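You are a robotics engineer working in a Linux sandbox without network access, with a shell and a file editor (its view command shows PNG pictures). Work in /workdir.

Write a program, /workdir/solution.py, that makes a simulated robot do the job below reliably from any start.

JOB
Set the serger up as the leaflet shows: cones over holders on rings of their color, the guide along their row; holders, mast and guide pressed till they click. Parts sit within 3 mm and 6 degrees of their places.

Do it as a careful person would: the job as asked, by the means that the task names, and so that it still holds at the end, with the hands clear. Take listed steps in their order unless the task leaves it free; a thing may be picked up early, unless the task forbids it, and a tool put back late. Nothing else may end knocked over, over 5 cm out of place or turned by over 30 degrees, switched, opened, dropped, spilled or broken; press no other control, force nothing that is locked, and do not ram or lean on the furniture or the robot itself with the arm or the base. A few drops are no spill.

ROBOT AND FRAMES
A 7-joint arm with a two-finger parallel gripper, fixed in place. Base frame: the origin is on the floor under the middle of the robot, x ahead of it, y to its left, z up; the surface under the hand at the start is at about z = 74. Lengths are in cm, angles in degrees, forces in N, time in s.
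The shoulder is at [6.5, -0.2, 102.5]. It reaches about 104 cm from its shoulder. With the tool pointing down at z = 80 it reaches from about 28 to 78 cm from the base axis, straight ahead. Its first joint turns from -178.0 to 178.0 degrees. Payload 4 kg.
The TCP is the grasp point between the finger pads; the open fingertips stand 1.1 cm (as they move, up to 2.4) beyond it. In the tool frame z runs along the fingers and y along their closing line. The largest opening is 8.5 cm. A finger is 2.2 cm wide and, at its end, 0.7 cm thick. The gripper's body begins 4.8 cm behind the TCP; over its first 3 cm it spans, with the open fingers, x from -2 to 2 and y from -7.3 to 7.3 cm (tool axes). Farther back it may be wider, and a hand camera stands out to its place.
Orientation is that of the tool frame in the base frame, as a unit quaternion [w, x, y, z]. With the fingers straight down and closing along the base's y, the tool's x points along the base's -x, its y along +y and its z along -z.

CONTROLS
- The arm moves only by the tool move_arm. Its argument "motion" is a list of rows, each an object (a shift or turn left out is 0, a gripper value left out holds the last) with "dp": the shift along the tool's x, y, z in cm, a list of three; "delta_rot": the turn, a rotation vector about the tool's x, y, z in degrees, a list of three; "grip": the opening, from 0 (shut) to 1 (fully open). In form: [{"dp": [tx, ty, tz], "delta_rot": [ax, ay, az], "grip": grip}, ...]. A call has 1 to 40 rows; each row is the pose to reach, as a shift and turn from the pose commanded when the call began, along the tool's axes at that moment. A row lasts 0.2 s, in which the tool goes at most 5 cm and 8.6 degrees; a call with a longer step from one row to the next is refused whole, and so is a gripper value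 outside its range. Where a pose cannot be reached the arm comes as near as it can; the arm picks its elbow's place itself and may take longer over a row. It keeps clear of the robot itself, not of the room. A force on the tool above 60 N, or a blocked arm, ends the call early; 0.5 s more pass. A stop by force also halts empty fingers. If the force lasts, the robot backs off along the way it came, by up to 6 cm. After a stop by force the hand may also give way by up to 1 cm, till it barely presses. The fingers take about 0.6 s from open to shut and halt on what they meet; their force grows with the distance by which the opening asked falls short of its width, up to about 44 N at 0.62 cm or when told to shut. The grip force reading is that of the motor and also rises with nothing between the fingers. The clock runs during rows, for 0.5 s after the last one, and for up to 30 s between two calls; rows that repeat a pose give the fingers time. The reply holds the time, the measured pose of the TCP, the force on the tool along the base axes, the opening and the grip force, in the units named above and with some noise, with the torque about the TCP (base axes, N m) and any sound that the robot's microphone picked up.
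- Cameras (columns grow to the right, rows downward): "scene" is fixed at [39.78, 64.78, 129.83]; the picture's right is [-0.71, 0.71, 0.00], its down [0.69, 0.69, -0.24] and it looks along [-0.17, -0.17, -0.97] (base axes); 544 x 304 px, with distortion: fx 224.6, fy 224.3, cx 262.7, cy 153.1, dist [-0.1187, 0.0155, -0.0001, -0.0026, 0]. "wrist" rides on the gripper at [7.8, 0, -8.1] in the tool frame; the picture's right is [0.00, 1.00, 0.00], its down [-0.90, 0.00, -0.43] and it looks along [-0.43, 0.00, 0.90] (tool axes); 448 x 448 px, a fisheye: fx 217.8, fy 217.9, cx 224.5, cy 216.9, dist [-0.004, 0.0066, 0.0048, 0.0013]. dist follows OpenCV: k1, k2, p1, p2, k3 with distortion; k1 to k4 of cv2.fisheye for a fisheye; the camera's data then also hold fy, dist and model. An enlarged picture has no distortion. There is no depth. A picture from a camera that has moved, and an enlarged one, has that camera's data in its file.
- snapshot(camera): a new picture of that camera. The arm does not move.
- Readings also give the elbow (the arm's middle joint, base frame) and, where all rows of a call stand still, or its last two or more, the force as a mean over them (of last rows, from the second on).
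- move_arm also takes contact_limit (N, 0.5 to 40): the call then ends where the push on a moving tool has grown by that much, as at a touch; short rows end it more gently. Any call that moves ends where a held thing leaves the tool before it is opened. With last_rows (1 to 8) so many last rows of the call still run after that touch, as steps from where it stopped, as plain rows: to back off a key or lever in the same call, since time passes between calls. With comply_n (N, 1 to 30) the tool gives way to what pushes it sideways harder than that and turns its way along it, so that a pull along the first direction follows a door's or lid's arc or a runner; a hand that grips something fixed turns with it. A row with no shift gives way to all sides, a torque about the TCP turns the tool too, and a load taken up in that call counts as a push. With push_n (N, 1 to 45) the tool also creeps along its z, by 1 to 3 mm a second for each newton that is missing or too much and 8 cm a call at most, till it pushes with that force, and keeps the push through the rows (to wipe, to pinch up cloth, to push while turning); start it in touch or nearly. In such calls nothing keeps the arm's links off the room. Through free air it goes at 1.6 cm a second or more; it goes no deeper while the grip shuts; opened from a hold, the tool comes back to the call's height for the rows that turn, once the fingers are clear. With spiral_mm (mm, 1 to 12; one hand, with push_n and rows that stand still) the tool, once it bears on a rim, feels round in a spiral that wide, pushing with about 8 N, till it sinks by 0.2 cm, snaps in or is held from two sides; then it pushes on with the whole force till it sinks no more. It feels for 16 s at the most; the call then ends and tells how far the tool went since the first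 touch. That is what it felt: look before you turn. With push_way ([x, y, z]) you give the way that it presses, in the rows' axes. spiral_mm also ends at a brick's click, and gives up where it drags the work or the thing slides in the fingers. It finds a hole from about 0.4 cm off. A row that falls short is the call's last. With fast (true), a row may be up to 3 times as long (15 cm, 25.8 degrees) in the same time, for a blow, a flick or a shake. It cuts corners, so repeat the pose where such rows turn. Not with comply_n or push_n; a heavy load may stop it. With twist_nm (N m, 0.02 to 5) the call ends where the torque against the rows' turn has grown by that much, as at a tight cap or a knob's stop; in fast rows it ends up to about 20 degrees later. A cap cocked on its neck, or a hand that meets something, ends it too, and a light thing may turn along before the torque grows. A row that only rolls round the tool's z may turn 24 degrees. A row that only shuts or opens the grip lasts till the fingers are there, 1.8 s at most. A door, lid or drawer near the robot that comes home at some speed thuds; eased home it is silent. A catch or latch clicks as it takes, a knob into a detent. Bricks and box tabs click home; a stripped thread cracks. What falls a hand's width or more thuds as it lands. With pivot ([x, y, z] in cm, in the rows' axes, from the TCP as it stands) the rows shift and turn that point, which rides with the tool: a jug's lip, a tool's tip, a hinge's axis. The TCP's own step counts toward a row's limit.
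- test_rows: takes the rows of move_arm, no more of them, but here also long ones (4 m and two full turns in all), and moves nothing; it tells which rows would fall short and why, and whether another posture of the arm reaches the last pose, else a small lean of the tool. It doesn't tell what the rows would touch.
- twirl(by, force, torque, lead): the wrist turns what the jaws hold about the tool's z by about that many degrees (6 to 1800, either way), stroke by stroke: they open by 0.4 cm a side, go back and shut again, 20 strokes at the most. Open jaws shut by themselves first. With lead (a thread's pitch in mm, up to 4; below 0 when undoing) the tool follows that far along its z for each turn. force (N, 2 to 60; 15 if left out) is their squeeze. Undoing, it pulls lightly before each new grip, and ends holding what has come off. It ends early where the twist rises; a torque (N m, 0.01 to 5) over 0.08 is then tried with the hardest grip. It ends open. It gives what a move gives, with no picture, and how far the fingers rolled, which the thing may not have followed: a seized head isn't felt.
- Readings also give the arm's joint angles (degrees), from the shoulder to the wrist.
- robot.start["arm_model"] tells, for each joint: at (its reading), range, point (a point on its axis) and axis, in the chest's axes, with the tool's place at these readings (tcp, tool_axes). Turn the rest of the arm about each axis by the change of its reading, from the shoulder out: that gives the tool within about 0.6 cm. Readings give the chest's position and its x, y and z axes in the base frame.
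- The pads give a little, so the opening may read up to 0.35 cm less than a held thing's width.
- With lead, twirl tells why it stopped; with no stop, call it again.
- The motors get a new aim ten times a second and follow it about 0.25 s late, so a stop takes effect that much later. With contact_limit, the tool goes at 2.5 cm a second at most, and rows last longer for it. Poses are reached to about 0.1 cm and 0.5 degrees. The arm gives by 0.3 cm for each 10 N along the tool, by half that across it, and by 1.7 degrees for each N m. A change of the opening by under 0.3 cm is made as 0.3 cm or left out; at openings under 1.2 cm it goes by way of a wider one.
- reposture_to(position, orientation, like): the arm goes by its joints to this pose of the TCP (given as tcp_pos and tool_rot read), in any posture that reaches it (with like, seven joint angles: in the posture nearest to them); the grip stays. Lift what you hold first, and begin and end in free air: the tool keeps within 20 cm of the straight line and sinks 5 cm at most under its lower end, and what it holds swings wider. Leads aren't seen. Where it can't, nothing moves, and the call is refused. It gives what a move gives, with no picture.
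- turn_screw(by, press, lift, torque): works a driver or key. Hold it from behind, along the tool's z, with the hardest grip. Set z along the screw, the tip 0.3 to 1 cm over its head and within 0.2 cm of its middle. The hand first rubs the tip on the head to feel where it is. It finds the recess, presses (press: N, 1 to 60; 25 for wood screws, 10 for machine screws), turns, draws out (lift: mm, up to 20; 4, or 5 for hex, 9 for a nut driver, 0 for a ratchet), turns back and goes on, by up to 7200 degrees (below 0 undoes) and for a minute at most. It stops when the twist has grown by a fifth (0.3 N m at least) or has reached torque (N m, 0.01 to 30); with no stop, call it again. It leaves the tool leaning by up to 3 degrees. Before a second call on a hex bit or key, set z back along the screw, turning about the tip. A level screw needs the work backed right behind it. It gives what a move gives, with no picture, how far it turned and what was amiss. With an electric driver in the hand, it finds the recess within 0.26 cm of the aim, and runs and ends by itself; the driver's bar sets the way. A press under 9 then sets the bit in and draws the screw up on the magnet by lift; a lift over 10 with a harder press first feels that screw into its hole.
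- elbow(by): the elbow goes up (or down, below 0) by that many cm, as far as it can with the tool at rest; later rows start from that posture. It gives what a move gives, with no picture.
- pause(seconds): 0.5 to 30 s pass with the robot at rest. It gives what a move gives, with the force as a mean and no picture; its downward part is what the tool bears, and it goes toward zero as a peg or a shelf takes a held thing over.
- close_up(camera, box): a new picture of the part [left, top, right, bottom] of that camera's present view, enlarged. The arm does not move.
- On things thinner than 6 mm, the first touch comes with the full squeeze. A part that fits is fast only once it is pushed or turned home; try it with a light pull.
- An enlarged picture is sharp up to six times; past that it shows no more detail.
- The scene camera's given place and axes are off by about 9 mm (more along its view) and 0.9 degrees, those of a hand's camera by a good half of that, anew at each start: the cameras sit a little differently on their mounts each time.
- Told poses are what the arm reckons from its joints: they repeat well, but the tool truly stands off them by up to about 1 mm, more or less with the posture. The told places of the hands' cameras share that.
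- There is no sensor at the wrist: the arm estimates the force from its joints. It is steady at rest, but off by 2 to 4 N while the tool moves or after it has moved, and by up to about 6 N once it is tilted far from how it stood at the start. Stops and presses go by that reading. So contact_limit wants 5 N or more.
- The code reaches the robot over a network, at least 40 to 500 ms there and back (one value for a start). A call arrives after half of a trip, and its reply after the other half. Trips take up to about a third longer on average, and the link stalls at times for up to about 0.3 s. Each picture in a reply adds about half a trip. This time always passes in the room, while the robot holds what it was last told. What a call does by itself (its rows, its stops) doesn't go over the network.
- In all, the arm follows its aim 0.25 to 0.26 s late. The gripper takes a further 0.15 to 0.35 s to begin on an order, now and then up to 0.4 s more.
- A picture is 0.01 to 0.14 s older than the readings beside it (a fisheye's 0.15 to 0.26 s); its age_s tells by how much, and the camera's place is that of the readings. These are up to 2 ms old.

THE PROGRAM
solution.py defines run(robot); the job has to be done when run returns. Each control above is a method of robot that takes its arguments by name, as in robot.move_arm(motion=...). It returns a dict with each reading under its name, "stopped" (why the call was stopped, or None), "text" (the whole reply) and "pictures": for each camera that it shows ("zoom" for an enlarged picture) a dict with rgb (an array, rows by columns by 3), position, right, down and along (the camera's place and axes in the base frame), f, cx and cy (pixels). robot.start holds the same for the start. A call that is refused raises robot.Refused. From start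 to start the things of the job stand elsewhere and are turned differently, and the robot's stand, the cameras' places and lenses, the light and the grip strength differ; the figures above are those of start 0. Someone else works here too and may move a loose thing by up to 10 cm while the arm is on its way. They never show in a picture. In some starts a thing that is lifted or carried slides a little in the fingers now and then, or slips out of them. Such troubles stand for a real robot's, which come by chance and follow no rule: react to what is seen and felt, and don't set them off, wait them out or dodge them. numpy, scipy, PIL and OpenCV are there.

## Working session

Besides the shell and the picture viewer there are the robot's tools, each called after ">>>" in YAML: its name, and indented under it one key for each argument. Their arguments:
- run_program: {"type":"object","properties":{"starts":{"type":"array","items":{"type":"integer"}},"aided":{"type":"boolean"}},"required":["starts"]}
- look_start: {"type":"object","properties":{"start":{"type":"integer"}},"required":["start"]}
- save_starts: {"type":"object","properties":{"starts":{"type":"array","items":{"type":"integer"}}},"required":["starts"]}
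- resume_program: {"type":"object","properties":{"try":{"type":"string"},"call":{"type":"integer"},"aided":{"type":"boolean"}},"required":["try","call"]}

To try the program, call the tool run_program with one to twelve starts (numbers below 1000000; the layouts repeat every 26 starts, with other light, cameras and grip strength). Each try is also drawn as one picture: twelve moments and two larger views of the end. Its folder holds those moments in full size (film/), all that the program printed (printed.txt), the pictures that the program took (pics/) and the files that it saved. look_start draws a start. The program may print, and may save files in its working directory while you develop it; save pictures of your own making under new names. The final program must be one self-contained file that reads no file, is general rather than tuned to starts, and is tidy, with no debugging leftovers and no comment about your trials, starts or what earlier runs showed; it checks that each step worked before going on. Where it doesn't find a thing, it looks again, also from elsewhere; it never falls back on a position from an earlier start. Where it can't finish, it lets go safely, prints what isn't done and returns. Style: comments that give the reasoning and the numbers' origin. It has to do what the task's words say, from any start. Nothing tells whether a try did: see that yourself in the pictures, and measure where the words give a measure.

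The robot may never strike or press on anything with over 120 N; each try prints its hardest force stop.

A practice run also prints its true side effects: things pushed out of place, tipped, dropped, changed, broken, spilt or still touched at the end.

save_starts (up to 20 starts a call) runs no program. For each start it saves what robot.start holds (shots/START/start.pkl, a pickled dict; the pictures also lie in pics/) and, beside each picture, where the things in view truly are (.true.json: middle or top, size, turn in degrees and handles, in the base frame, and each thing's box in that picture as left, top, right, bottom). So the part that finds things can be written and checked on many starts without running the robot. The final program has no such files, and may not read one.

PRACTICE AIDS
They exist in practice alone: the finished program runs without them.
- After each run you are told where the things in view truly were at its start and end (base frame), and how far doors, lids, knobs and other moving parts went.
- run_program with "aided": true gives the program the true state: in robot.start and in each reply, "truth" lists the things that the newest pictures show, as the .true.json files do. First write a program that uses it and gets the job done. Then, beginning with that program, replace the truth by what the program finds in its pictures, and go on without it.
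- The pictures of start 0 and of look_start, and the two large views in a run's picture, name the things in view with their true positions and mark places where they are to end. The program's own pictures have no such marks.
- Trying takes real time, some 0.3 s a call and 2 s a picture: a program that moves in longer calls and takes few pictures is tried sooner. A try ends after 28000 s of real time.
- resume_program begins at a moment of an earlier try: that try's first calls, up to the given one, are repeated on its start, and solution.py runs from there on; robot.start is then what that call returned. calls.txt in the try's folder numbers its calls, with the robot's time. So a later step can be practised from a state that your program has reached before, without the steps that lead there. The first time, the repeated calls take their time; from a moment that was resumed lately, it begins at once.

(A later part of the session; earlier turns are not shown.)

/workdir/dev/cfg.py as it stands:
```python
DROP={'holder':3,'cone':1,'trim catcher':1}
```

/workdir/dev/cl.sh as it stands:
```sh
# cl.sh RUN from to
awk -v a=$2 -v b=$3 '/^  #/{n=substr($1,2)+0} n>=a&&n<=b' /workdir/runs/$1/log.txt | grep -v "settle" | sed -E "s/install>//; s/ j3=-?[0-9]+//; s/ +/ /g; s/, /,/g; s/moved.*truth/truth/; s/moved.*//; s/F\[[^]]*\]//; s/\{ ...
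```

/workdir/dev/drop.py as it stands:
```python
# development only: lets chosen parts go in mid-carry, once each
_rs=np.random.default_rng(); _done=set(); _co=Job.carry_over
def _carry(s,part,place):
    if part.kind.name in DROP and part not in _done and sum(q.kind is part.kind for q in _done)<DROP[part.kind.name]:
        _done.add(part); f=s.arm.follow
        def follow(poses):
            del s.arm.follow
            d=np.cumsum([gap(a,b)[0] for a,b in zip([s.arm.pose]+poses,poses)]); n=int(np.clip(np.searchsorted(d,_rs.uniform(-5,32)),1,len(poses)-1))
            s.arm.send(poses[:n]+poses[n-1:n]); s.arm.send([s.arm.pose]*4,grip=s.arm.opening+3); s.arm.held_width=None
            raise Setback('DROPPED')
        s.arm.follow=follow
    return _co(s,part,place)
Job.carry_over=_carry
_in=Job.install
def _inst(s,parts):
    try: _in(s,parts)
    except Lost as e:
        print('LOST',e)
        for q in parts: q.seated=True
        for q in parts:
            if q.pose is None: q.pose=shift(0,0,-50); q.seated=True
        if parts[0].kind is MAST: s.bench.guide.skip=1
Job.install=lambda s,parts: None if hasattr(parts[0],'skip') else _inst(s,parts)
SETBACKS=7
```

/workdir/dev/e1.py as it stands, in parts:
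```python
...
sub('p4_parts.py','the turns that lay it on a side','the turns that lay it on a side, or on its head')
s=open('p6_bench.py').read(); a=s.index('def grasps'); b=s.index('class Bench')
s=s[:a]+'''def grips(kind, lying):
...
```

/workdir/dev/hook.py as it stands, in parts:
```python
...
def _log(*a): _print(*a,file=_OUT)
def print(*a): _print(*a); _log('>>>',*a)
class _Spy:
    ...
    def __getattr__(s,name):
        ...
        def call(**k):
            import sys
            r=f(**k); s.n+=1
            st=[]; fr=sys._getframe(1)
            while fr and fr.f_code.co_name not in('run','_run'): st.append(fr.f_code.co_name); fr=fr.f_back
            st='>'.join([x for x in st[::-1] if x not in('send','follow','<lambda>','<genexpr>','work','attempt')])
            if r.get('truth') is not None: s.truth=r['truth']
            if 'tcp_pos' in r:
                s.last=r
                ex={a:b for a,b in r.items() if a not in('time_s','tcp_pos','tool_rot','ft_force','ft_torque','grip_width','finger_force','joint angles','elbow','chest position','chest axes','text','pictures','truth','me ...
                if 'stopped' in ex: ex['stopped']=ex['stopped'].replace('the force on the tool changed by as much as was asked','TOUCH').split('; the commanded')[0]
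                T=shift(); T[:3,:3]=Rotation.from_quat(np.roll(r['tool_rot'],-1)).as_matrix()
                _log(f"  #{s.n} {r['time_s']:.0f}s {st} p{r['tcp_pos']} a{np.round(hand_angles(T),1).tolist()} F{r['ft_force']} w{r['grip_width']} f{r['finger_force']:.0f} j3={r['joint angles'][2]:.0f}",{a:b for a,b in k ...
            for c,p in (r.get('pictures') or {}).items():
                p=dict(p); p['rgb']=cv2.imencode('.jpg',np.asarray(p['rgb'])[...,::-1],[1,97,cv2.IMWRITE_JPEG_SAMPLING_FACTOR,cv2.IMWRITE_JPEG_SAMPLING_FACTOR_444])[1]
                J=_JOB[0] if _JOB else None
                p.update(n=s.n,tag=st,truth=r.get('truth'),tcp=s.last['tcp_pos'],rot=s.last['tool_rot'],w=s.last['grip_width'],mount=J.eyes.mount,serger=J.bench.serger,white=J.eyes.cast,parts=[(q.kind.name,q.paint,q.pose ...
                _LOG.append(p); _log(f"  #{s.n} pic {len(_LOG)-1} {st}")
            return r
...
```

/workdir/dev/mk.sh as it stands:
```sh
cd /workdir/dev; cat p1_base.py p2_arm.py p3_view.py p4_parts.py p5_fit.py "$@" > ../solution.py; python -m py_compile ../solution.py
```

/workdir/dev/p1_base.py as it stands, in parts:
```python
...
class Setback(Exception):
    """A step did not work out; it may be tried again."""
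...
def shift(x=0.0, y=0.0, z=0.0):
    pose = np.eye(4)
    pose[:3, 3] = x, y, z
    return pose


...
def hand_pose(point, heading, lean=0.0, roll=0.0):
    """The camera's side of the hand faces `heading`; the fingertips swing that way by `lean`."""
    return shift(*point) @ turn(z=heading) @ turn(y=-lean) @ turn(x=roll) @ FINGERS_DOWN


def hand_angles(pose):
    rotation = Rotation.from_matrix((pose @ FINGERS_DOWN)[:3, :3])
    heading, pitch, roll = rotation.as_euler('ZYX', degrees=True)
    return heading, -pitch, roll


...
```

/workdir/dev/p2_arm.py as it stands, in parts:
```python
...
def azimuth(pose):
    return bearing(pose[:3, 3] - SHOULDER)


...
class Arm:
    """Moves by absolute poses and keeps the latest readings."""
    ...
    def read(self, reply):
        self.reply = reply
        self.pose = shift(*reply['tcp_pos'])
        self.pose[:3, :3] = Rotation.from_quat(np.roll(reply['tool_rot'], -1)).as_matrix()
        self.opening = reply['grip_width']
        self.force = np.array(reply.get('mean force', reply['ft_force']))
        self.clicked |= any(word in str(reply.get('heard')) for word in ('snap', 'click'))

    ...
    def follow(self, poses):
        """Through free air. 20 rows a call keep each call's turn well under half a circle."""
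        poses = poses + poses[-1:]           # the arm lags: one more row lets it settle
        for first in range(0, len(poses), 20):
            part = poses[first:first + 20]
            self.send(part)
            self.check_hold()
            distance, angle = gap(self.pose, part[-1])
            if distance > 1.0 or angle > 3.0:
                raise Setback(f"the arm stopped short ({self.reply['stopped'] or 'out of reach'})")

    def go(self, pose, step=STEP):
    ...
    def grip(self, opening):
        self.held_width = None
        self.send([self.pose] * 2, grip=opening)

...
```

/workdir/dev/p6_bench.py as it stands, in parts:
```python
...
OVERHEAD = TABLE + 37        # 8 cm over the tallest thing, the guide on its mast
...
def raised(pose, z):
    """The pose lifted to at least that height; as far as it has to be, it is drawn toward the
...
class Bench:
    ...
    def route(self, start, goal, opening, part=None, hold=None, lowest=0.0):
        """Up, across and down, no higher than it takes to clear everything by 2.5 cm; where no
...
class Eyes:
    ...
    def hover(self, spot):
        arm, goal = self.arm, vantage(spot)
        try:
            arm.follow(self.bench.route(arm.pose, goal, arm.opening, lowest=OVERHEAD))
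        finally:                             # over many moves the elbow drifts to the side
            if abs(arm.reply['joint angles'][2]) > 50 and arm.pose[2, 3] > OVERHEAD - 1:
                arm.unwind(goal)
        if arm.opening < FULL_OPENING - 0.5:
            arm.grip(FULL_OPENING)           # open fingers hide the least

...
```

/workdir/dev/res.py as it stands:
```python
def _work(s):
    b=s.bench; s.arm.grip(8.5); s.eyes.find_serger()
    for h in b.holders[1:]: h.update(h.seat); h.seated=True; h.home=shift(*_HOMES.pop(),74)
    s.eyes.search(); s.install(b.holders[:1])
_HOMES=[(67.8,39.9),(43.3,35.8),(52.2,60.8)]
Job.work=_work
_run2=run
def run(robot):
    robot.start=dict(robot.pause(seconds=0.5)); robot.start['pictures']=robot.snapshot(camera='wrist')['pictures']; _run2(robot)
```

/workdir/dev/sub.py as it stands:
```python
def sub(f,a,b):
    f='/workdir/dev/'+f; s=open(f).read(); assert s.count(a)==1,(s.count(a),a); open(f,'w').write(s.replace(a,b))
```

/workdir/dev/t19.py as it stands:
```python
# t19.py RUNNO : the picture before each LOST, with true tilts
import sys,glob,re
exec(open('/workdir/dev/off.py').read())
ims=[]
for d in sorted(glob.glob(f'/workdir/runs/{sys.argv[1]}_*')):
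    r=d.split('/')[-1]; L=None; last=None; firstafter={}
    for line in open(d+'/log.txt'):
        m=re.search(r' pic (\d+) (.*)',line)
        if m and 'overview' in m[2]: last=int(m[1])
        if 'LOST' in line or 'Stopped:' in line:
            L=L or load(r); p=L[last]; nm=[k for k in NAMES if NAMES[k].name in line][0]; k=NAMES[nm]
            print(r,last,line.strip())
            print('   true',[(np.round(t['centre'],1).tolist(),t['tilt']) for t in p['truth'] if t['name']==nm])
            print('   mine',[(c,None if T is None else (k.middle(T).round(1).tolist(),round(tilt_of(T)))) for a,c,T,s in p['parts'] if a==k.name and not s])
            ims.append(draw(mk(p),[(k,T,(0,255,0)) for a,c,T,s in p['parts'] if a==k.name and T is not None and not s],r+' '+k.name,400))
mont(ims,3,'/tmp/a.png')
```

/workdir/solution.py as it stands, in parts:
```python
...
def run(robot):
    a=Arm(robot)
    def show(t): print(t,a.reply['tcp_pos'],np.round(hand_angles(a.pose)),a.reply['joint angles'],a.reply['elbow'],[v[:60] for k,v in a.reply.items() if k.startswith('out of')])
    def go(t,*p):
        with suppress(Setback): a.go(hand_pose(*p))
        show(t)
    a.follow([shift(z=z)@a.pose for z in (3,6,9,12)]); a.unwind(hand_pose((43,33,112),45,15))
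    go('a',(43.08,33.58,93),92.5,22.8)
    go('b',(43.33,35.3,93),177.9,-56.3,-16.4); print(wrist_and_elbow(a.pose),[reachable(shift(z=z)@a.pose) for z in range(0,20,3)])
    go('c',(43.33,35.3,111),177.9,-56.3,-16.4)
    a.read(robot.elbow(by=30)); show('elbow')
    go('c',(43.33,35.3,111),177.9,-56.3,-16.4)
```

>>> run_program:
  starts: [5]
  aided: true

```text
start 5: the program ran to its end; ended at 24 s after 7 calls; force stops 0; side effects: none; picture: runs/043_start5/film.png
truly, at the start (base frame, cm): serger cone middle [43.6, 45.7, 79.6], turned -133.0 degrees; serger cone middle [52.9, 34.1, 79.6], turned -110.0 degrees; serger cone middle [32.6, 43.9, 79.6], turned 130.0 degrees; serger cone middle [63.6, 58.3, 79.6], turned 103.0 degrees; trim catcher middle [47.6, -24.3, 76.5], turned -144.0 degrees; cone holder middle [43.3, 35.8, 76.0], turned 160.0 degrees; cone holder middle [30.1, 16.4, 76.0], turned -26.0 degrees; cone holder middle [52.2, 60.8, 76.0], turned 129.0 degrees; cone holder middle [67.8, 39.9, 76.0], turned 42.0 degrees; thread mast middle [58.2, 46.4, 87.0], turned -81.0 degrees; thread guide middle [53.7, -13.6, 75.2], turned 2.0 degrees
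truly, at the end (base frame, cm): serger cone middle [43.6, 45.7, 79.6], turned -133.0 degrees; serger cone middle [52.9, 34.1, 79.6], turned -110.0 degrees; serger cone middle [32.6, 43.9, 79.6], turned 130.0 degrees; serger cone middle [63.6, 58.3, 79.6], turned 103.0 degrees; cone holder middle [43.3, 35.8, 76.0], turned 160.0 degrees; cone holder middle [30.1, 16.4, 76.0], turned -26.0 degrees; cone holder middle [52.2, 60.8, 76.0], turned 129.0 degrees; cone holder middle [67.8, 39.9, 76.0], turned 42.0 degrees; thread mast middle [58.2, 46.4, 87.0], turned -81.0 degrees; mast block middle [58.2, 46.4, 75.7], turned -81.0 degrees
a [43.18, 33.49, 93.02] [93. 23. -0.] [21.2, 26.3, -11.9, 100.9, -21.0, 43.7, 75.5] [23.51, 6.2, 140.19] []
b [43.33, 35.3, 92.99] [178. -56. -16.] [74.0, 28.9, 10.7, 132.9, 121.6, 42.3, 4.9] [12.18, 19.5, 139.31] []
(array([ 18.30769164,  27.6821625 , 109.53554732]), array([ 14.28389458,  18.63193543, 139.3325681 ])) [np.True_, np.True_, np.True_, np.True_, np.True_, np.True_, np.True_]
c [43.26, 35.22, 110.99] [178. -56. -17.] [80.7, 4.3, 16.5, 118.5, 76.6, 38.1, 65.6] [7.1, 3.21, 144.4] []
elbow [43.25, 35.22, 110.94] [178. -56. -17.] [80.7, 4.3, 16.5, 118.6, 76.8, 38.1, 65.4] [7.1, 3.21, 144.4] ['row 1']
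c [43.37, 35.33, 111.06] [178. -56. -16.] [80.8, 4.8, 16.4, 117.7, 75.4, 39.0, 66.6] [7.11, 3.49, 144.4] []
```

```bash
cd /workdir && cat > dev/x5.py <<'E'
def run(robot):
    a=Arm(robot)
    def show(t): print(t,a.reply['tcp_pos'],np.round(hand_angles(a.pose)),a.reply['joint angles'],a.reply['elbow'],[v[:60] for k,v in a.reply.items() if k.startswith('out of')])
    def go(t,*p,step=4):
        with suppress(Setback): a.go(hand_pose(*p),step)
        if t: show(t)
    a.grip(2.2); a.follow([shift(z=z)@a.pose for z in (3,6,9,12)])
    P=hand_pose((43,33,112),45,15); x,y,z,w=Rotation.from_matrix(P[:3,:3]).as_quat().tolist()
    a.read(robot.reposture_to(position=P[:3,3].tolist(),orientation=[w,x,y,z],like=[10,15,35,80,0,70,0])); show('0')
    go('',(43.08,33.58,100),92.5,22.8)
    go('a',(43.08,33.58,87),92.5,22.8)
    go('b',(43.33,35.3,87.7),177.9,-56.3,-16.4)
    go('c',(43.33,35.3,111),177.9,-56.3,-16.4)
    a.read(robot.elbow(by=30)); show('elbow')
    go('c',(43.33,35.3,111),177.9,-56.3,-16.4)
E
sh dev/mk.sh x5.py
```

```text
(no output)
```

>>> run_program:
  starts: [109]
  aided: true

```text
start 109: the program ran to its end; ended at 27 s after 9 calls; force stops 0; side effects: none; picture: runs/044_start109/film.png
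truly, at the start (base frame, cm): serger cone middle [43.6, 45.7, 79.6], turned -133.0 degrees; serger cone middle [52.9, 34.1, 79.6], turned -110.0 degrees; serger cone middle [32.6, 43.9, 79.6], turned 130.0 degrees; serger cone middle [63.6, 58.3, 79.6], turned 103.0 degrees; trim catcher middle [47.6, -24.3, 76.5], turned -144.0 degrees; cone holder middle [43.3, 35.8, 76.0], turned 160.0 degrees; cone holder middle [30.1, 16.4, 76.0], turned -26.0 degrees; cone holder middle [52.2, 60.8, 76.0], turned 129.0 degrees; cone holder middle [67.8, 39.9, 76.0], turned 42.0 degrees; thread mast middle [58.2, 46.4, 87.0], turned -81.0 degrees; thread guide middle [53.7, -13.6, 75.2], turned 2.0 degrees; mast block middle [58.2, 46.4, 75.7], turned -81.0 degrees
truly, at the end (base frame, cm): serger cone middle [43.6, 45.7, 79.6], turned -133.0 degrees; serger cone middle [52.9, 34.1, 79.6], turned -110.0 degrees; serger cone middle [32.6, 43.9, 79.6], turned 130.0 degrees; serger cone middle [63.6, 58.3, 79.6], turned 103.0 degrees; trim catcher middle [47.6, -24.3, 76.5], turned -144.0 degrees; cone holder middle [43.3, 35.8, 76.0], turned 160.0 degrees; cone holder middle [30.1, 16.4, 76.0], turned -26.0 degrees; cone holder middle [52.2, 60.8, 76.0], turned 129.0 degrees; cone holder middle [67.8, 39.9, 76.0], turned 42.0 degrees; thread mast middle [58.2, 46.4, 87.0], turned -81.0 degrees; mast block middle [58.2, 46.4, 75.7], turned -81.0 degrees
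0 [43.04, 33.01, 112.0] [45. 15. -0.] [41.7, 14.0, 0.9, 78.6, -1.2, 72.4, 4.5] [13.99, 6.41, 143.31] []
a [43.03, 33.52, 87.02] [93. 23.  0.] [21.1, 32.2, -12.2, 105.1, -24.4, 34.9, 81.0] [27.01, 7.5, 138.21] []
b [43.38, 35.33, 87.65] [178. -56. -16.] [59.7, 39.1, -7.9, 133.9, 126.2, 57.2, -0.4] [19.79, 22.63, 135.2] []
c [43.28, 35.32, 111.09] [178. -56. -16.] [62.0, 5.1, -4.1, 117.3, 76.9, 41.1, 65.4] [8.19, 3.0, 144.4] []
elbow [43.29, 35.35, 111.01] [178. -56. -16.] [62.0, 5.1, -4.1, 117.4, 77.1, 41.1, 65.2] [8.19, 3.0, 144.4] ['row 1']
c [43.33, 35.17, 111.01] [178. -56. -16.] [61.8, 5.0, -4.1, 117.5, 77.2, 40.9, 65.2] [8.2, 2.89, 144.4] []
```

```bash
cd /workdir/dev && python - <<'E'
from sub import sub
sub('p2_arm.py','''                raise Setback(f"the arm stopped short ({self.reply['stopped'] or 'out of reach'})")
''','''                reason = self.reply['stopped']
                if reason is None:           # an elbow that has drifted down would bar every new try
                    self.read(self.robot.elbow(by=30))
                raise Setback(f"the arm stopped short ({reason or 'out of reach'})")
''')
sub('x5.py','''    go('b',(43.33,35.3,87.7),177.9,-56.3,-16.4)
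''','''    go('b',(43.33,35.3,93),177.9,-56.3,-16.4)
    a.read(robot.elbow(by=-14)); show('down')
''')
sub('x5.py','''    a.read(robot.elbow(by=30)); show('elbow')
''','')
sub('x5.py','(43.08,33.58,87)','(43.08,33.58,93)')
E
cat >> x5.py <<'E'
    a.read(robot.elbow(by=30)); show('elbow')
E
sh mk.sh x5.py
```

```text
(no output)
```

>>> run_program:
  starts: [5]
  aided: true

```text
start 5: the program ran to its end; ended at 32 s after 10 calls; force stops 0; side effects: none; picture: runs/045_start5/film.png
truly, at the start (base frame, cm): serger cone middle [43.6, 45.7, 79.6], turned -133.0 degrees; serger cone middle [52.9, 34.1, 79.6], turned -110.0 degrees; serger cone middle [32.6, 43.9, 79.6], turned 130.0 degrees; serger cone middle [63.6, 58.3, 79.6], turned 103.0 degrees; trim catcher middle [47.6, -24.3, 76.5], turned -144.0 degrees; cone holder middle [43.3, 35.8, 76.0], turned 160.0 degrees; cone holder middle [30.1, 16.4, 76.0], turned -26.0 degrees; cone holder middle [52.2, 60.8, 76.0], turned 129.0 degrees; cone holder middle [67.8, 39.9, 76.0], turned 42.0 degrees; thread mast middle [58.2, 46.4, 87.0], turned -81.0 degrees; thread guide middle [53.7, -13.6, 75.2], turned 2.0 degrees
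truly, at the end (base frame, cm): serger cone middle [43.6, 45.7, 79.6], turned -133.0 degrees; serger cone middle [52.9, 34.1, 79.6], turned -110.0 degrees; serger cone middle [32.6, 43.9, 79.6], turned 130.0 degrees; serger cone middle [63.6, 58.3, 79.6], turned 103.0 degrees; cone holder middle [43.3, 35.8, 76.0], turned 160.0 degrees; cone holder middle [30.1, 16.4, 76.0], turned -26.0 degrees; cone holder middle [52.2, 60.8, 76.0], turned 129.0 degrees; cone holder middle [67.8, 39.9, 76.0], turned 42.0 degrees; thread mast middle [58.2, 46.4, 87.0], turned -81.0 degrees; mast block middle [58.2, 46.4, 75.7], turned -81.0 degrees
0 [43.0, 33.01, 112.05] [45. 15.  0.] [41.8, 14.0, 1.2, 78.4, -1.5, 72.7, 4.6] [14.0, 6.41, 143.3] []
a [43.04, 33.55, 92.99] [92. 23.  0.] [22.6, 26.3, -10.2, 100.7, -22.0, 44.5, 75.7] [23.29, 6.59, 140.21] []
b [43.29, 35.3, 92.98] [178. -56. -17.] [74.6, 28.8, 12.1, 133.5, 123.9, 41.6, 2.8] [12.01, 19.49, 139.31] []
down [43.29, 35.32, 92.99] [178. -56. -17.] [45.1, 32.0, -27.0, 132.4, 117.3, 59.2, 15.9] [22.01, 15.19, 138.3] []
c [43.27, 35.41, 110.96] [178. -57. -16.] [39.6, 6.7, -28.9, 116.8, 79.6, 44.4, 63.8] [9.9, 2.39, 144.3] []
c [43.4, 35.26, 111.04] [178. -57. -16.] [39.4, 6.5, -28.7, 116.9, 79.5, 44.1, 64.1] [9.8, 2.31, 144.3] []
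elbow [43.39, 35.28, 111.04] [178. -57. -16.] [39.4, 6.5, -28.7, 116.9, 79.5, 44.1, 64.1] [9.8, 2.41, 144.28] ['row 1']
```

```bash
cd /workdir/dev && python - <<'E'
from sub import sub
sub('p2_arm.py','''                reason = self.reply['stopped']
                if reason is None:           # an elbow that has drifted down would bar every new try
                    self.read(self.robot.elbow(by=30))
                raise Setback(f"the arm stopped short ({reason or 'out of reach'})")
''','''                raise Setback(f"the arm stopped short ({self.reply['stopped'] or 'out of reach'})")
''')
sub('p6_bench.py','''lowest=OVERHEAD))
        finally: ''','''lowest=OVERHEAD))
        except Setback:                      # a steep hand can bar the way up; the next try starts upright
            upright = raised(hand_pose(arm.pose[:3, 3], azimuth(arm.pose), 10), 0)
            arm.follow(self.bench.route(arm.pose, upright, arm.opening))
            raise
        finally: ''')
sub('hook.py',"""            if 'tcp_pos' in r:
""","""            if any(a.startswith('out of') for a in r): _log('     joints',r['joint angles'],r['elbow'])
            if 'tcp_pos' in r:
""")
E
sh mk.sh p6_bench.py p7_job.py hook.py res.py
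```

```text
(no output)
```

>>> resume_program:
  try: "034_start109"
  call: 185
  aided: true

```text
start 109: the program ran to its end; ended at 1438 s after 372 calls; force stops 0; side effects: none; picture: runs/046_start109/film.png
truly, at the start (base frame, cm): serger cone middle [43.6, 45.7, 79.6], turned -133.0 degrees; serger cone middle [52.9, 34.1, 79.6], turned -110.0 degrees; serger cone middle [32.6, 43.9, 79.6], turned 130.0 degrees; serger cone middle [63.6, 58.3, 79.6], turned 103.0 degrees; trim catcher middle [47.6, -24.3, 76.5], turned -144.0 degrees; cone holder middle [43.3, 35.8, 76.0], turned 160.0 degrees; cone holder middle [30.1, 16.4, 76.0], turned -26.0 degrees; cone holder middle [52.2, 60.8, 76.0], turned 129.0 degrees; cone holder middle [67.8, 39.9, 76.0], turned 42.0 degrees; thread mast middle [58.2, 46.4, 87.0], turned -81.0 degrees; thread guide middle [53.7, -13.6, 75.2], turned 2.0 degrees; mast block middle [58.2, 46.4, 75.7], turned -81.0 degrees
truly, at the end (base frame, cm): serger cone middle [43.6, 45.7, 79.6], turned -133.0 degrees; serger cone middle [52.9, 34.1, 79.6], turned -110.0 degrees; serger cone middle [32.6, 43.9, 79.6], turned 130.0 degrees; serger cone middle [63.6, 58.3, 79.6], turned 103.0 degrees; trim catcher middle [47.6, -24.3, 76.5], turned -144.0 degrees; cone holder middle [55.1, 21.0, 79.2], turned 158.0 degrees; cone holder middle [62.7, 21.0, 79.2], turned -96.0 degrees; cone holder middle [47.5, 21.0, 79.2], turned 53.0 degrees; cone holder middle [39.9, 21.0, 79.2], turned -85.0 degrees; thread mast middle [58.2, 46.4, 87.0], turned -81.0 degrees; thread guide middle [53.7, -13.6, 75.2], turned 2.0 degrees; mast block middle [58.2, 46.4, 75.7], turned -81.0 degrees
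holder: it slipped out of the fingers
holder: there is no room for the hand at its place
Not in place: mast, yellow cone, red cone, green cone, blue cone, trim catcher, guide
```

```bash
cd /workdir && grep -c "joints" runs/046_start109/log.txt; echo "DROP={'holder':2,'cone':1,'trim catcher':1}" > dev/cfg.py; sed -i 's/^SETBACKS=7/SETBACKS=8/' dev/drop.py; cat >> dev/drop.py <<'E'
_p1=print; _lastmsg=[None]
def print(*a):
    if a==_lastmsg[0] or 'DROPPED' in str(a): _log('>>>',*a)
    else: _p1(*a)
    _lastmsg[0]=a
E
sh dev/mk.sh p6_bench.py p7_job.py hook.py cfg.py drop.py
```

```text
0
```

>>> run_program:
  starts: [1,2,4,10,11,12,13,14,15,16]
  aided: true

```text
start 1: the program ran to its end; ended at 966 s after 546 calls; force stops 0; side effects: none; picture: runs/047_start1/film.png
truly, at the start (base frame, cm): serger cone middle [40.2, 24.3, 79.6], turned -55.0 degrees; serger cone middle [67.7, 36.5, 79.6], turned 62.0 degrees; serger cone middle [42.0, 43.1, 79.6], turned 38.0 degrees; serger cone middle [54.4, 36.4, 79.6], turned -39.0 degrees; trim catcher middle [53.2, -51.1, 76.5], turned 37.0 degrees; cone holder middle [46.1, 9.8, 76.0], turned 124.0 degrees; cone holder middle [51.5, 20.1, 76.0], turned -15.0 degrees; cone holder middle [61.0, 11.2, 76.0], turned 38.0 degrees; cone holder middle [71.3, 9.5, 76.0], turned -147.0 degrees; thread mast middle [63.1, 24.5, 87.0], turned -95.0 degrees; thread guide middle [50.3, -34.9, 75.2], turned 0.0 degrees
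truly, at the end (base frame, cm): serger cone middle [44.8, 1.0, 82.8], turned -85.0 degrees; serger cone middle [52.5, 1.0, 82.8], turned 32.0 degrees; serger cone middle [60.1, 1.0, 82.8], turned 38.0 degrees; serger cone middle [67.7, 1.0, 82.8], turned -72.0 degrees; trim catcher middle [48.4, -25.8, 77.5], turned 1.0 degrees; thread mast middle [56.3, -3.7, 89.8], turned -30.0 degrees; thread guide middle [56.3, -3.7, 101.5], turned -1.0 degrees; mast block middle [63.1, 24.6, 75.7], turned -95.0 degrees
The serger is set up.

start 2: the program ran to its end; ended at 1230 s after 643 calls; force stops 0; side effects: none; picture: runs/047_start2/film.png
truly, at the start (base frame, cm): serger cone middle [91.6, 5.5, 79.6], turned 178.0 degrees; serger cone middle [70.9, 14.0, 79.6], turned 119.0 degrees; serger cone middle [57.8, 1.4, 79.6], turned -35.0 degrees; serger cone middle [79.7, 8.7, 79.6], turned -149.0 degrees; trim catcher middle [39.1, -53.5, 76.5], turned -152.0 degrees; cone holder middle [53.3, -7.7, 76.0], turned 77.0 degrees; cone holder middle [58.0, 13.4, 76.0], turned 146.0 degrees; cone holder middle [62.4, -13.6, 76.0], turned 91.0 degrees; cone holder middle [78.2, -8.7, 76.0], turned 119.0 degrees; thread mast middle [73.8, -0.2, 87.0], turned -136.0 degrees; thread guide middle [45.0, -45.3, 75.2], turned 142.0 degrees
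truly, at the end (base frame, cm): serger cone middle [46.6, -9.8, 82.8], turned 133.0 degrees; serger cone middle [52.0, -15.2, 82.8], turned 104.0 degrees; serger cone middle [57.4, -20.7, 82.8], turned -36.0 degrees; serger cone middle [62.7, -25.9, 82.8], turned -85.0 degrees; trim catcher middle [30.1, -31.1, 77.5], turned 136.0 degrees; thread mast middle [51.3, -21.2, 89.8], turned -90.0 degrees; thread guide middle [51.3, -21.2, 101.5], turned 135.0 degrees; mast block middle [73.8, -0.2, 75.7], turned -136.0 degrees
blue cone: it slipped out of the fingers
The serger is set up.

start 4: the program ran to its end; ended at 1020 s after 527 calls; force stops 0; side effects: none; picture: runs/047_start4/film.png
truly, at the start (base frame, cm): serger cone middle [48.6, 46.4, 79.6], turned 168.0 degrees; serger cone middle [36.1, 51.3, 79.6], turned 159.0 degrees; serger cone middle [35.7, 40.9, 79.6], turned 62.0 degrees; serger cone middle [64.4, 52.9, 79.6], turned 177.0 degrees; trim catcher middle [46.4, -22.1, 76.5], turned 130.0 degrees; cone holder middle [51.5, 25.5, 76.0], turned 139.0 degrees; cone holder middle [38.3, 24.4, 76.0], turned -15.0 degrees; cone holder middle [53.6, 37.1, 76.0], turned -96.0 degrees; cone holder middle [66.5, 30.0, 76.0], turned -108.0 degrees; thread mast middle [64.1, 41.7, 87.0], turned -96.0 degrees; thread guide middle [62.5, -22.2, 75.2], turned 112.0 degrees
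truly, at the end (base frame, cm): serger cone middle [39.9, 16.0, 82.8], turned 153.0 degrees; serger cone middle [47.5, 16.0, 82.8], turned 114.0 degrees; serger cone middle [55.1, 16.0, 82.8], turned 47.0 degrees; serger cone middle [70.3, 48.4, 76.5], turned -104.0 degrees; trim catcher middle [43.4, -10.8, 77.5], turned -179.0 degrees; cone holder middle [62.7, 16.0, 79.2], turned 179.0 degrees; thread mast middle [51.3, 11.3, 89.8], turned 150.0 degrees; thread guide middle [51.3, 11.3, 101.5], turned -180.0 degrees; mast block middle [64.1, 41.7, 75.7], turned -96.0 degrees
blue cone: there is no room for the hand
LOST the blue cone could not be seated
The serger is set up.

start 10: the program ran to its end; ended at 806 s after 472 calls; force stops 0; side effects: none; picture: runs/047_start10/film.png
truly, at the start (base frame, cm): serger cone middle [28.7, 56.9, 79.6], turned -38.0 degrees; serger cone middle [15.4, 52.4, 79.6], turned -72.0 degrees; serger cone middle [22.4, 43.9, 79.6], turned 8.0 degrees; serger cone middle [22.9, 63.3, 79.6], turned -42.0 degrees; trim catcher middle [70.7, -2.9, 76.5], turned -33.0 degrees; cone holder middle [46.3, 59.9, 76.0], turned -4.0 degrees; cone holder middle [39.1, 44.3, 76.0], turned -126.0 degrees; cone holder middle [4.7, 60.2, 76.0], turned 170.0 degrees; cone holder middle [19.0, 78.5, 76.0], turned 81.0 degrees; thread mast middle [31.5, 71.0, 87.0], turned -44.0 degrees; thread guide middle [68.3, 16.6, 75.2], turned -119.0 degrees
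truly, at the end (base frame, cm): serger cone middle [38.0, 32.4, 82.8], turned -68.0 degrees; serger cone middle [43.5, 37.9, 82.8], turned -102.0 degrees; serger cone middle [48.8, 43.2, 82.8], turned 23.0 degrees; serger cone middle [54.2, 48.6, 82.8], turned -89.0 degrees; trim catcher middle [59.5, 16.0, 77.5], turned 47.0 degrees; thread mast middle [49.5, 37.2, 89.8], turned 14.0 degrees; thread guide middle [49.5, 37.2, 101.5], turned -135.0 degrees; mast block middle [31.5, 70.9, 75.7], turned -44.0 degrees
The serger is set up.

start 11: the program ran to its end; ended at 905 s after 528 calls; force stops 0; side effects: none; picture: runs/047_start11/film.png
truly, at the start (base frame, cm): serger cone middle [19.5, 53.9, 79.6], turned -146.0 degrees; serger cone middle [8.1, 48.8, 79.6], turned -140.0 degrees; serger cone middle [47.0, 54.6, 79.6], turned -128.0 degrees; serger cone middle [12.6, 59.0, 79.6], turned -134.0 degrees; trim catcher middle [56.8, 4.8, 76.5], turned 39.0 degrees; cone holder middle [-3.4, 58.0, 76.0], turned 90.0 degrees; cone holder middle [20.9, 26.8, 76.0], turned -19.0 degrees; cone holder middle [29.6, 47.5, 76.0], turned -128.0 degrees; cone holder middle [36.9, 61.0, 76.0], turned 78.0 degrees; thread mast middle [23.2, 71.4, 87.0], turned -75.0 degrees; thread guide middle [67.3, 24.1, 75.2], turned 119.0 degrees; mast block middle [23.2, 71.4, 75.7], turned -75.0 degrees
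truly, at the end (base frame, cm): serger cone middle [23.9, 32.5, 82.8], turned -162.0 degrees; serger cone middle [29.4, 37.9, 82.8], turned -170.0 degrees; serger cone middle [34.7, 43.3, 82.8], turned -98.0 degrees; serger cone middle [40.1, 48.6, 82.8], turned -9.0 degrees; trim catcher middle [45.3, 16.0, 77.5], turned -136.0 degrees; thread mast middle [35.4, 37.2, 89.8], turned -179.0 degrees; thread guide middle [35.4, 37.2, 101.5], turned -135.0 degrees; mast block middle [23.2, 71.4, 75.7], turned -75.0 degrees
The serger is set up.

start 12: the program ran to its end; ended at 910 s after 514 calls; force stops 0; side effects: none; picture: runs/047_start12/film.png
truly, at the start (base frame, cm): serger cone middle [51.8, 43.1, 79.6], turned -104.0 degrees; serger cone middle [39.9, 61.1, 79.6], turned 62.0 degrees; serger cone middle [57.0, 66.8, 79.6], turned -71.0 degrees; serger cone middle [63.8, 34.9, 79.6], turned -174.0 degrees; cone holder middle [39.9, 47.9, 76.0], turned 151.0 degrees; cone holder middle [49.7, 35.1, 76.0], turned -89.0 degrees; cone holder middle [43.5, 27.1, 76.0], turned -158.0 degrees; cone holder middle [77.3, 19.8, 76.0], turned 24.0 degrees; thread mast middle [59.4, 55.2, 87.0], turned -116.0 degrees; thread guide middle [52.8, -20.3, 75.2], turned 148.0 degrees
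truly, at the end (base frame, cm): serger cone middle [44.9, 21.1, 82.8], turned -119.0 degrees; serger cone middle [52.5, 21.0, 82.8], turned 32.0 degrees; serger cone middle [60.1, 21.1, 82.8], turned -146.0 degrees; serger cone middle [67.7, 21.0, 82.8], turned 155.0 degrees; trim catcher middle [48.3, -5.7, 77.5], turned 0.0 degrees; cone holder middle [56.4, 43.0, 75.9], turned 8.0 degrees; thread mast middle [56.3, 16.3, 89.8], turned 120.0 degrees; thread guide middle [56.3, 16.3, 101.5], turned -180.0 degrees; mast block middle [59.4, 55.2, 75.7], turned -116.0 degrees
holder: things are no longer where they were
holder: there is no room for the hand
LOST the holder could not be seated
The serger is set up.

start 13: the program ran to its end; ended at 752 s after 475 calls; force stops 0; side effects: none; picture: runs/047_start13/film.png
truly, at the start (base frame, cm): serger cone middle [45.5, 25.9, 79.6], turned 28.0 degrees; serger cone middle [37.0, 49.8, 79.6], turned 18.0 degrees; serger cone middle [62.4, 58.3, 79.6], turned -9.0 degrees; serger cone middle [48.8, 45.2, 79.6], turned -76.0 degrees; trim catcher middle [47.5, -26.4, 76.5], turned -51.0 degrees; cone holder middle [41.0, 35.4, 76.0], turned 105.0 degrees; cone holder middle [32.2, 39.3, 76.0], turned -31.0 degrees; cone holder middle [58.2, 24.9, 76.0], turned -100.0 degrees; cone holder middle [65.6, 30.0, 76.0], turned -93.0 degrees; thread mast middle [64.2, 44.1, 87.0], turned -75.0 degrees
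truly, at the end (base frame, cm): serger cone middle [40.0, 16.0, 82.8], turned 12.0 degrees; serger cone middle [47.6, 16.0, 82.8], turned 3.0 degrees; serger cone middle [55.2, 15.9, 82.8], turned -84.0 degrees; serger cone middle [62.7, 15.9, 82.8], turned -44.0 degrees; trim catcher middle [43.3, -10.7, 77.5], turned -180.0 degrees; thread mast middle [51.3, 11.3, 89.8], turned 0.0 degrees; thread guide middle [51.3, 11.3, 101.5], turned -180.0 degrees; mast block middle [64.2, 44.1, 75.7], turned -75.0 degrees
The serger is set up.

start 14: the program ran to its end; ended at 1092 s after 547 calls; force stops 0; side effects: none; picture: runs/047_start14/film.png
truly, at the start (base frame, cm): serger cone middle [38.9, -13.6, 79.6], turned -35.0 degrees; serger cone middle [82.2, 11.6, 79.6], turned 23.0 degrees; serger cone middle [65.5, 3.6, 79.6], turned 146.0 degrees; serger cone middle [73.6, -2.9, 79.6], turned -97.0 degrees; trim catcher middle [32.3, -62.9, 76.5], turned 11.0 degrees; cone holder middle [56.8, -5.7, 76.0], turned 167.0 degrees; cone holder middle [56.6, -17.8, 76.0], turned 158.0 degrees; cone holder middle [92.2, -7.7, 76.0], turned 70.0 degrees; cone holder middle [70.1, -27.6, 76.0], turned 30.0 degrees; thread mast middle [76.4, -16.8, 87.0], turned -137.0 degrees; thread guide middle [50.8, -57.6, 75.2], turned 173.0 degrees; mast block middle [76.4, -16.8, 75.7], turned -137.0 degrees
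truly, at the end (base frame, cm): serger cone middle [46.6, -16.9, 82.8], turned -35.0 degrees; serger cone middle [52.0, -22.2, 82.8], turned -37.0 degrees; serger cone middle [57.4, -27.7, 82.8], turned 146.0 degrees; serger cone middle [62.8, -33.1, 82.8], turned -83.0 degrees; trim catcher middle [30.1, -38.3, 77.5], turned 136.0 degrees; thread mast middle [51.3, -28.3, 89.8], turned -61.0 degrees; thread guide middle [51.3, -28.3, 101.5], turned 135.0 degrees; mast block middle [76.4, -16.8, 75.7], turned -137.0 degrees
The serger is set up.

start 15: the program ran to its end; ended at 3669 s after 1105 calls; force stops 0; side effects: none; picture: runs/047_start15/film.png
truly, at the start (base frame, cm): serger cone middle [46.4, 37.5, 79.6], turned -87.0 degrees; serger cone middle [38.2, 41.5, 79.6], turned -86.0 degrees; serger cone middle [36.3, 28.3, 79.6], turned -79.0 degrees; serger cone middle [51.6, 52.1, 79.6], turned 39.0 degrees; trim catcher middle [65.9, -27.7, 76.5], turned 73.0 degrees; cone holder middle [70.7, 24.5, 76.0], turned 100.0 degrees; cone holder middle [47.7, 64.1, 76.0], turned 36.0 degrees; cone holder middle [70.7, 15.4, 76.0], turned -123.0 degrees; cone holder middle [47.0, 26.7, 76.0], turned -20.0 degrees; thread mast middle [59.7, 41.3, 87.0], turned -81.0 degrees; thread guide middle [68.3, -11.5, 75.2], turned -169.0 degrees; mast block middle [59.7, 41.3, 75.7], turned -81.0 degrees
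truly, at the end (base frame, cm): serger cone middle [40.0, 16.0, 82.8], turned -77.0 degrees; serger cone middle [47.5, 16.0, 82.8], turned -71.0 degrees; serger cone middle [55.2, 16.0, 82.8], turned -36.0 degrees; serger cone middle [63.0, 16.4, 82.8], turned 120.0 degrees; trim catcher middle [43.2, -10.5, 77.5], turned 180.0 degrees; cone holder middle [64.9, 25.7, 75.9], turned -91.0 degrees; cone holder middle [59.7, 11.7, 79.2], turned -166.0 degrees; thread mast middle [51.3, 11.3, 89.8], turned -30.0 degrees; thread guide middle [51.3, 11.3, 101.5], turned 1.0 degrees; mast block middle [59.6, 41.3, 75.7], turned -81.0 degrees
holder: there is no room for the hand
holder: it has not clicked
holder: there is no room for the hand
holder: things are no longer where they were
holder: there is no room for the hand
holder: things are no longer where they were
holder: there is no room for the hand
LOST the holder could not be seated
green cone: it is not where it was put
The serger is set up.

start 16: the program ran to its end; ended at 1093 s after 590 calls; force stops 0; side effects: none; picture: runs/047_start16/film.png
truly, at the start (base frame, cm): serger cone middle [42.3, 29.2, 79.6], turned -177.0 degrees; serger cone middle [37.5, 46.2, 79.6], turned -15.0 degrees; serger cone middle [62.1, 20.6, 79.6], turned -164.0 degrees; serger cone middle [50.7, 43.6, 79.6], turned 156.0 degrees; trim catcher middle [40.0, -42.5, 76.5], turned 40.0 degrees; cone holder middle [56.0, 31.4, 76.0], turned -18.0 degrees; cone holder middle [41.2, 16.2, 76.0], turned -7.0 degrees; cone holder middle [51.3, 12.7, 76.0], turned 56.0 degrees; cone holder middle [63.1, 45.8, 76.0], turned -150.0 degrees; thread mast middle [69.1, 30.5, 87.0], turned -95.0 degrees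; thread guide middle [68.2, -28.0, 75.2], turned 155.0 degrees
truly, at the end (base frame, cm): serger cone middle [39.9, 6.1, 82.8], turned 153.0 degrees; serger cone middle [47.5, 6.1, 82.8], turned -72.0 degrees; serger cone middle [55.0, 6.1, 82.8], turned -134.0 degrees; serger cone middle [62.8, 6.1, 82.8], turned -87.0 degrees; trim catcher middle [43.3, -20.8, 77.5], turned 2.0 degrees; thread mast middle [51.3, 1.3, 89.8], turned -16.0 degrees; thread guide middle [51.3, 1.3, 101.5], turned 180.0 degrees; mast block middle [69.0, 30.5, 75.7], turned -95.0 degrees
blue cone: it slipped out of the fingers
The serger is set up.
```

```bash
cd /workdir/dev && ls -d ../runs/04[6-9]* | tr '\n' ' '; echo; python t19.py 047; grep -l "pick>grip.* w[45]\.[0-9]* f[34]" ../runs/047_*/log.txt | wc -l; for f in ../runs/047_*/log.txt; do awk '/catcher: DROPPED/{d=1} d&&/pick>grip/&&/ f[3-5][0-9]/{for(i=1;i<=NF;i++) if($i~/^w[0-9]/) printf "%s ",$i} END{print FILENAME}' $f; done
```

```text
../runs/046_start109 ../runs/047_start1 ../runs/047_start10 ../runs/047_start11 ../runs/047_start12 ../runs/047_start13 ../runs/047_start14 ../runs/047_start15 ../runs/047_start16 ../runs/047_start2 ../runs/047_start4 
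047_start12 99 >>> LOST the holder could not be seated
   true [([60.1, 21.0, 79.2], 1), ([56.4, 43.2, 75.9], 99), ([67.7, 21.0, 79.2], 1), ([44.9, 21.0, 79.2], 0)]
   mine [('black', ([56.9, 42.9, 76.4], 99))]
047_start15 303 >>> LOST the holder could not be seated
   true [([39.9, 16.0, 79.2], 0), ([55.1, 16.1, 82.7], 4), ([47.5, 16.0, 79.2], 0), ([57.4, 11.8, 79.0], 113)]
   mine [('black', ([55.1, 16.0, 79.2], 167)), ('black', ([54.9, 16.2, 76.4], 166))]
047_start4 147 >>> LOST the blue cone could not be seated
   true [([39.9, 16.0, 82.8], 0), ([47.5, 16.0, 82.8], 0), ([55.1, 16.0, 82.8], 0), ([70.3, 48.4, 76.5], 96)]
   mine [('blue', ([69.7, 49.1, 77.2], 91))]
10
w0.29 w0.29 ../runs/047_start1/log.txt
w0.31 ../runs/047_start10/log.txt
w0.33 ../runs/047_start11/log.txt
w0.31 ../runs/047_start12/log.txt
w0.32 ../runs/047_start13/log.txt
w0.32 ../runs/047_start14/log.txt
w0.33 ../runs/047_start15/log.txt
w0.28 w0.32 ../runs/047_start16/log.txt
w0.3 w0.33 ../runs/047_start2/log.txt
w0.32 ../runs/047_start4/log.txt
```

View /tmp/a.png

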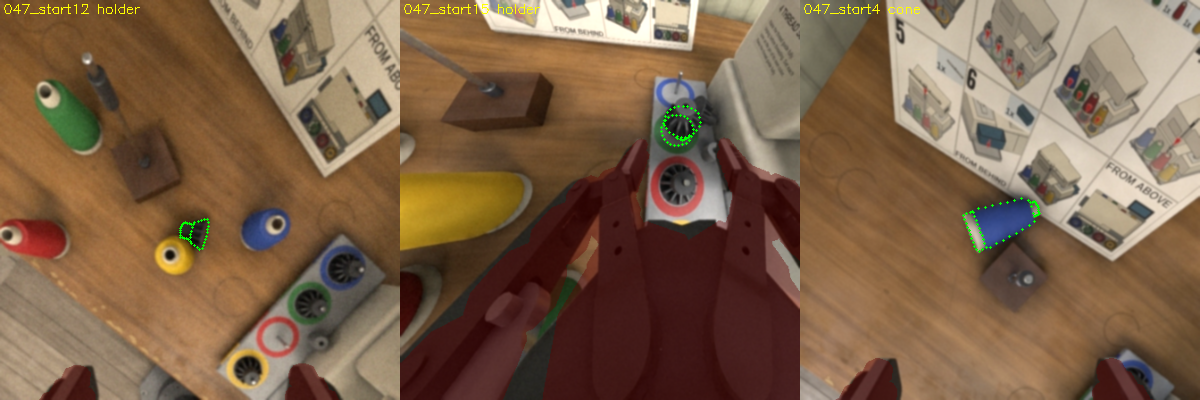

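```bash
cd /workdir && sh dev/cl.sh 047_start15 50 420 | grep -E "survey.*fit holder|>>>|pick>grip.* f[34][0-9]|press" | grep -v "no room" | sed -E 's/_inst>//; s/find_fallen>survey>look/survey/; s/ +/ /g; s/\[ /[/g; s/ \]/]/g' | cut -c1-135 | head -24
```

```text
 #79 205s pick>grip p[46.86,26.81,78.92] a[30.4,-0.0,-0.1] w2.4 f44 
>>> holder: DROPPED
#100 52 survey fit holder 0.29 at [-18.04 70.31 2.06] tilt 106.0 truth off [-12.53 21.68 -0.49] tilt 0 (57)
#106 55 survey fit holder 0.23 at [8.16 70.19 2.75] tilt 113.6 truth off [10.07 21.6 -0.06] tilt 0 (57)
#115 60 survey fit holder 0.38 at [17.75 1.12 2.51] tilt 111.4 truth off [-2.75 0.1 -0.22] tilt 0 (13)
#121 63 survey fit holder 0.38 at [17.56 -3.49 3.53] tilt 113.7 truth off [-2.72 -1.22 0.73] tilt 0 (15)
#159 83 survey fit holder 0.28 at [-11.47 70.27 2.31] tilt 113.2 truth off [-9.56 21.73 -0.48] tilt 0 (47)
#165 86 survey fit holder 0.28 at [1.43 70.2 2.61] tilt 113.0 truth off [3.36 21.55 -0.17] tilt 0 (53)
#175 91 survey fit holder 0.19 at [16.36 -13.02 10.82] tilt 179.9 truth off [10.37 -9.43 3.82] tilt 113 (21)
#181 94 survey fit holder 0.19 at [15.32 -18.28 1.69] tilt 113.0 truth off [9.19 -16.53 -4.09] tilt 113 (21)
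#192 100 survey fit holder 0.29 at [-10.27 70.16 3.19] tilt 113.1 truth off [-8.33 21.53 0.41] tilt 0 (57)
#198 103 survey fit holder 0.28 at [-6.23 70.31 2.14] tilt 113.0 truth off [-4.32 21.74 -0.64] tilt 0 (47)
#209 110 survey fit holder 0.24 at [-23.9 36.07 0.15] tilt 115.0 truth off [-20.35 -13.73 -2.7] tilt 0 (5)
#215 113 survey fit holder 0.30 at [-24.28 -4.13 1.49] tilt 117.0 truth off [-29.66 -2.1 -4.42] tilt 113 (3)
#224 118 survey fit holder 0.20 at [-25.02 43.76 1.82] tilt 112.0 truth off [-21.49 -6.08 -0.93] tilt 0 (3)
#230 121 survey fit holder 0.21 at [-25.68 46.14 2.52] tilt 112.5 truth off [-21.15 -0.24 -0.25] tilt 0 (3)
#239 126 survey fit holder 0.50 at [3.75 0.19 3.72] tilt 165.9 truth off [-1.99 3.37 -3.23] tilt 113 (41)
 #249 1172s pick>grip p[47.22,63.53,79.2] a[59.8,20.0,0.1] w2.25 f44 
>>> holder: DROPPED
 #273 1210s pick>grip p[70.6,15.51,79.0] a[14.5,0.1,-0.0] w2.4 f44 
 #285 1230s seat>press>push p[47.43,16.07,83.74] a[44.5,-0.3,-0.2] w2.4 f44 {'push_n': 18} 
 #286 1232s seat>press>push p[47.42,16.02,82.18] a[44.6,-0.1,-0.2] w2.4 f44 {'push_n': 30} {'heard': 'snap'}
 #287 1234s seat>press>push p[47.42,16.03,82.18] a[44.5,-0.2,-0.2] w2.4 f44 {'push_n': 2} 
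 #302 1256s pick>grip p[70.61,24.6,79.01] a[14.5,0.1,0.2] w2.4 f44 
```

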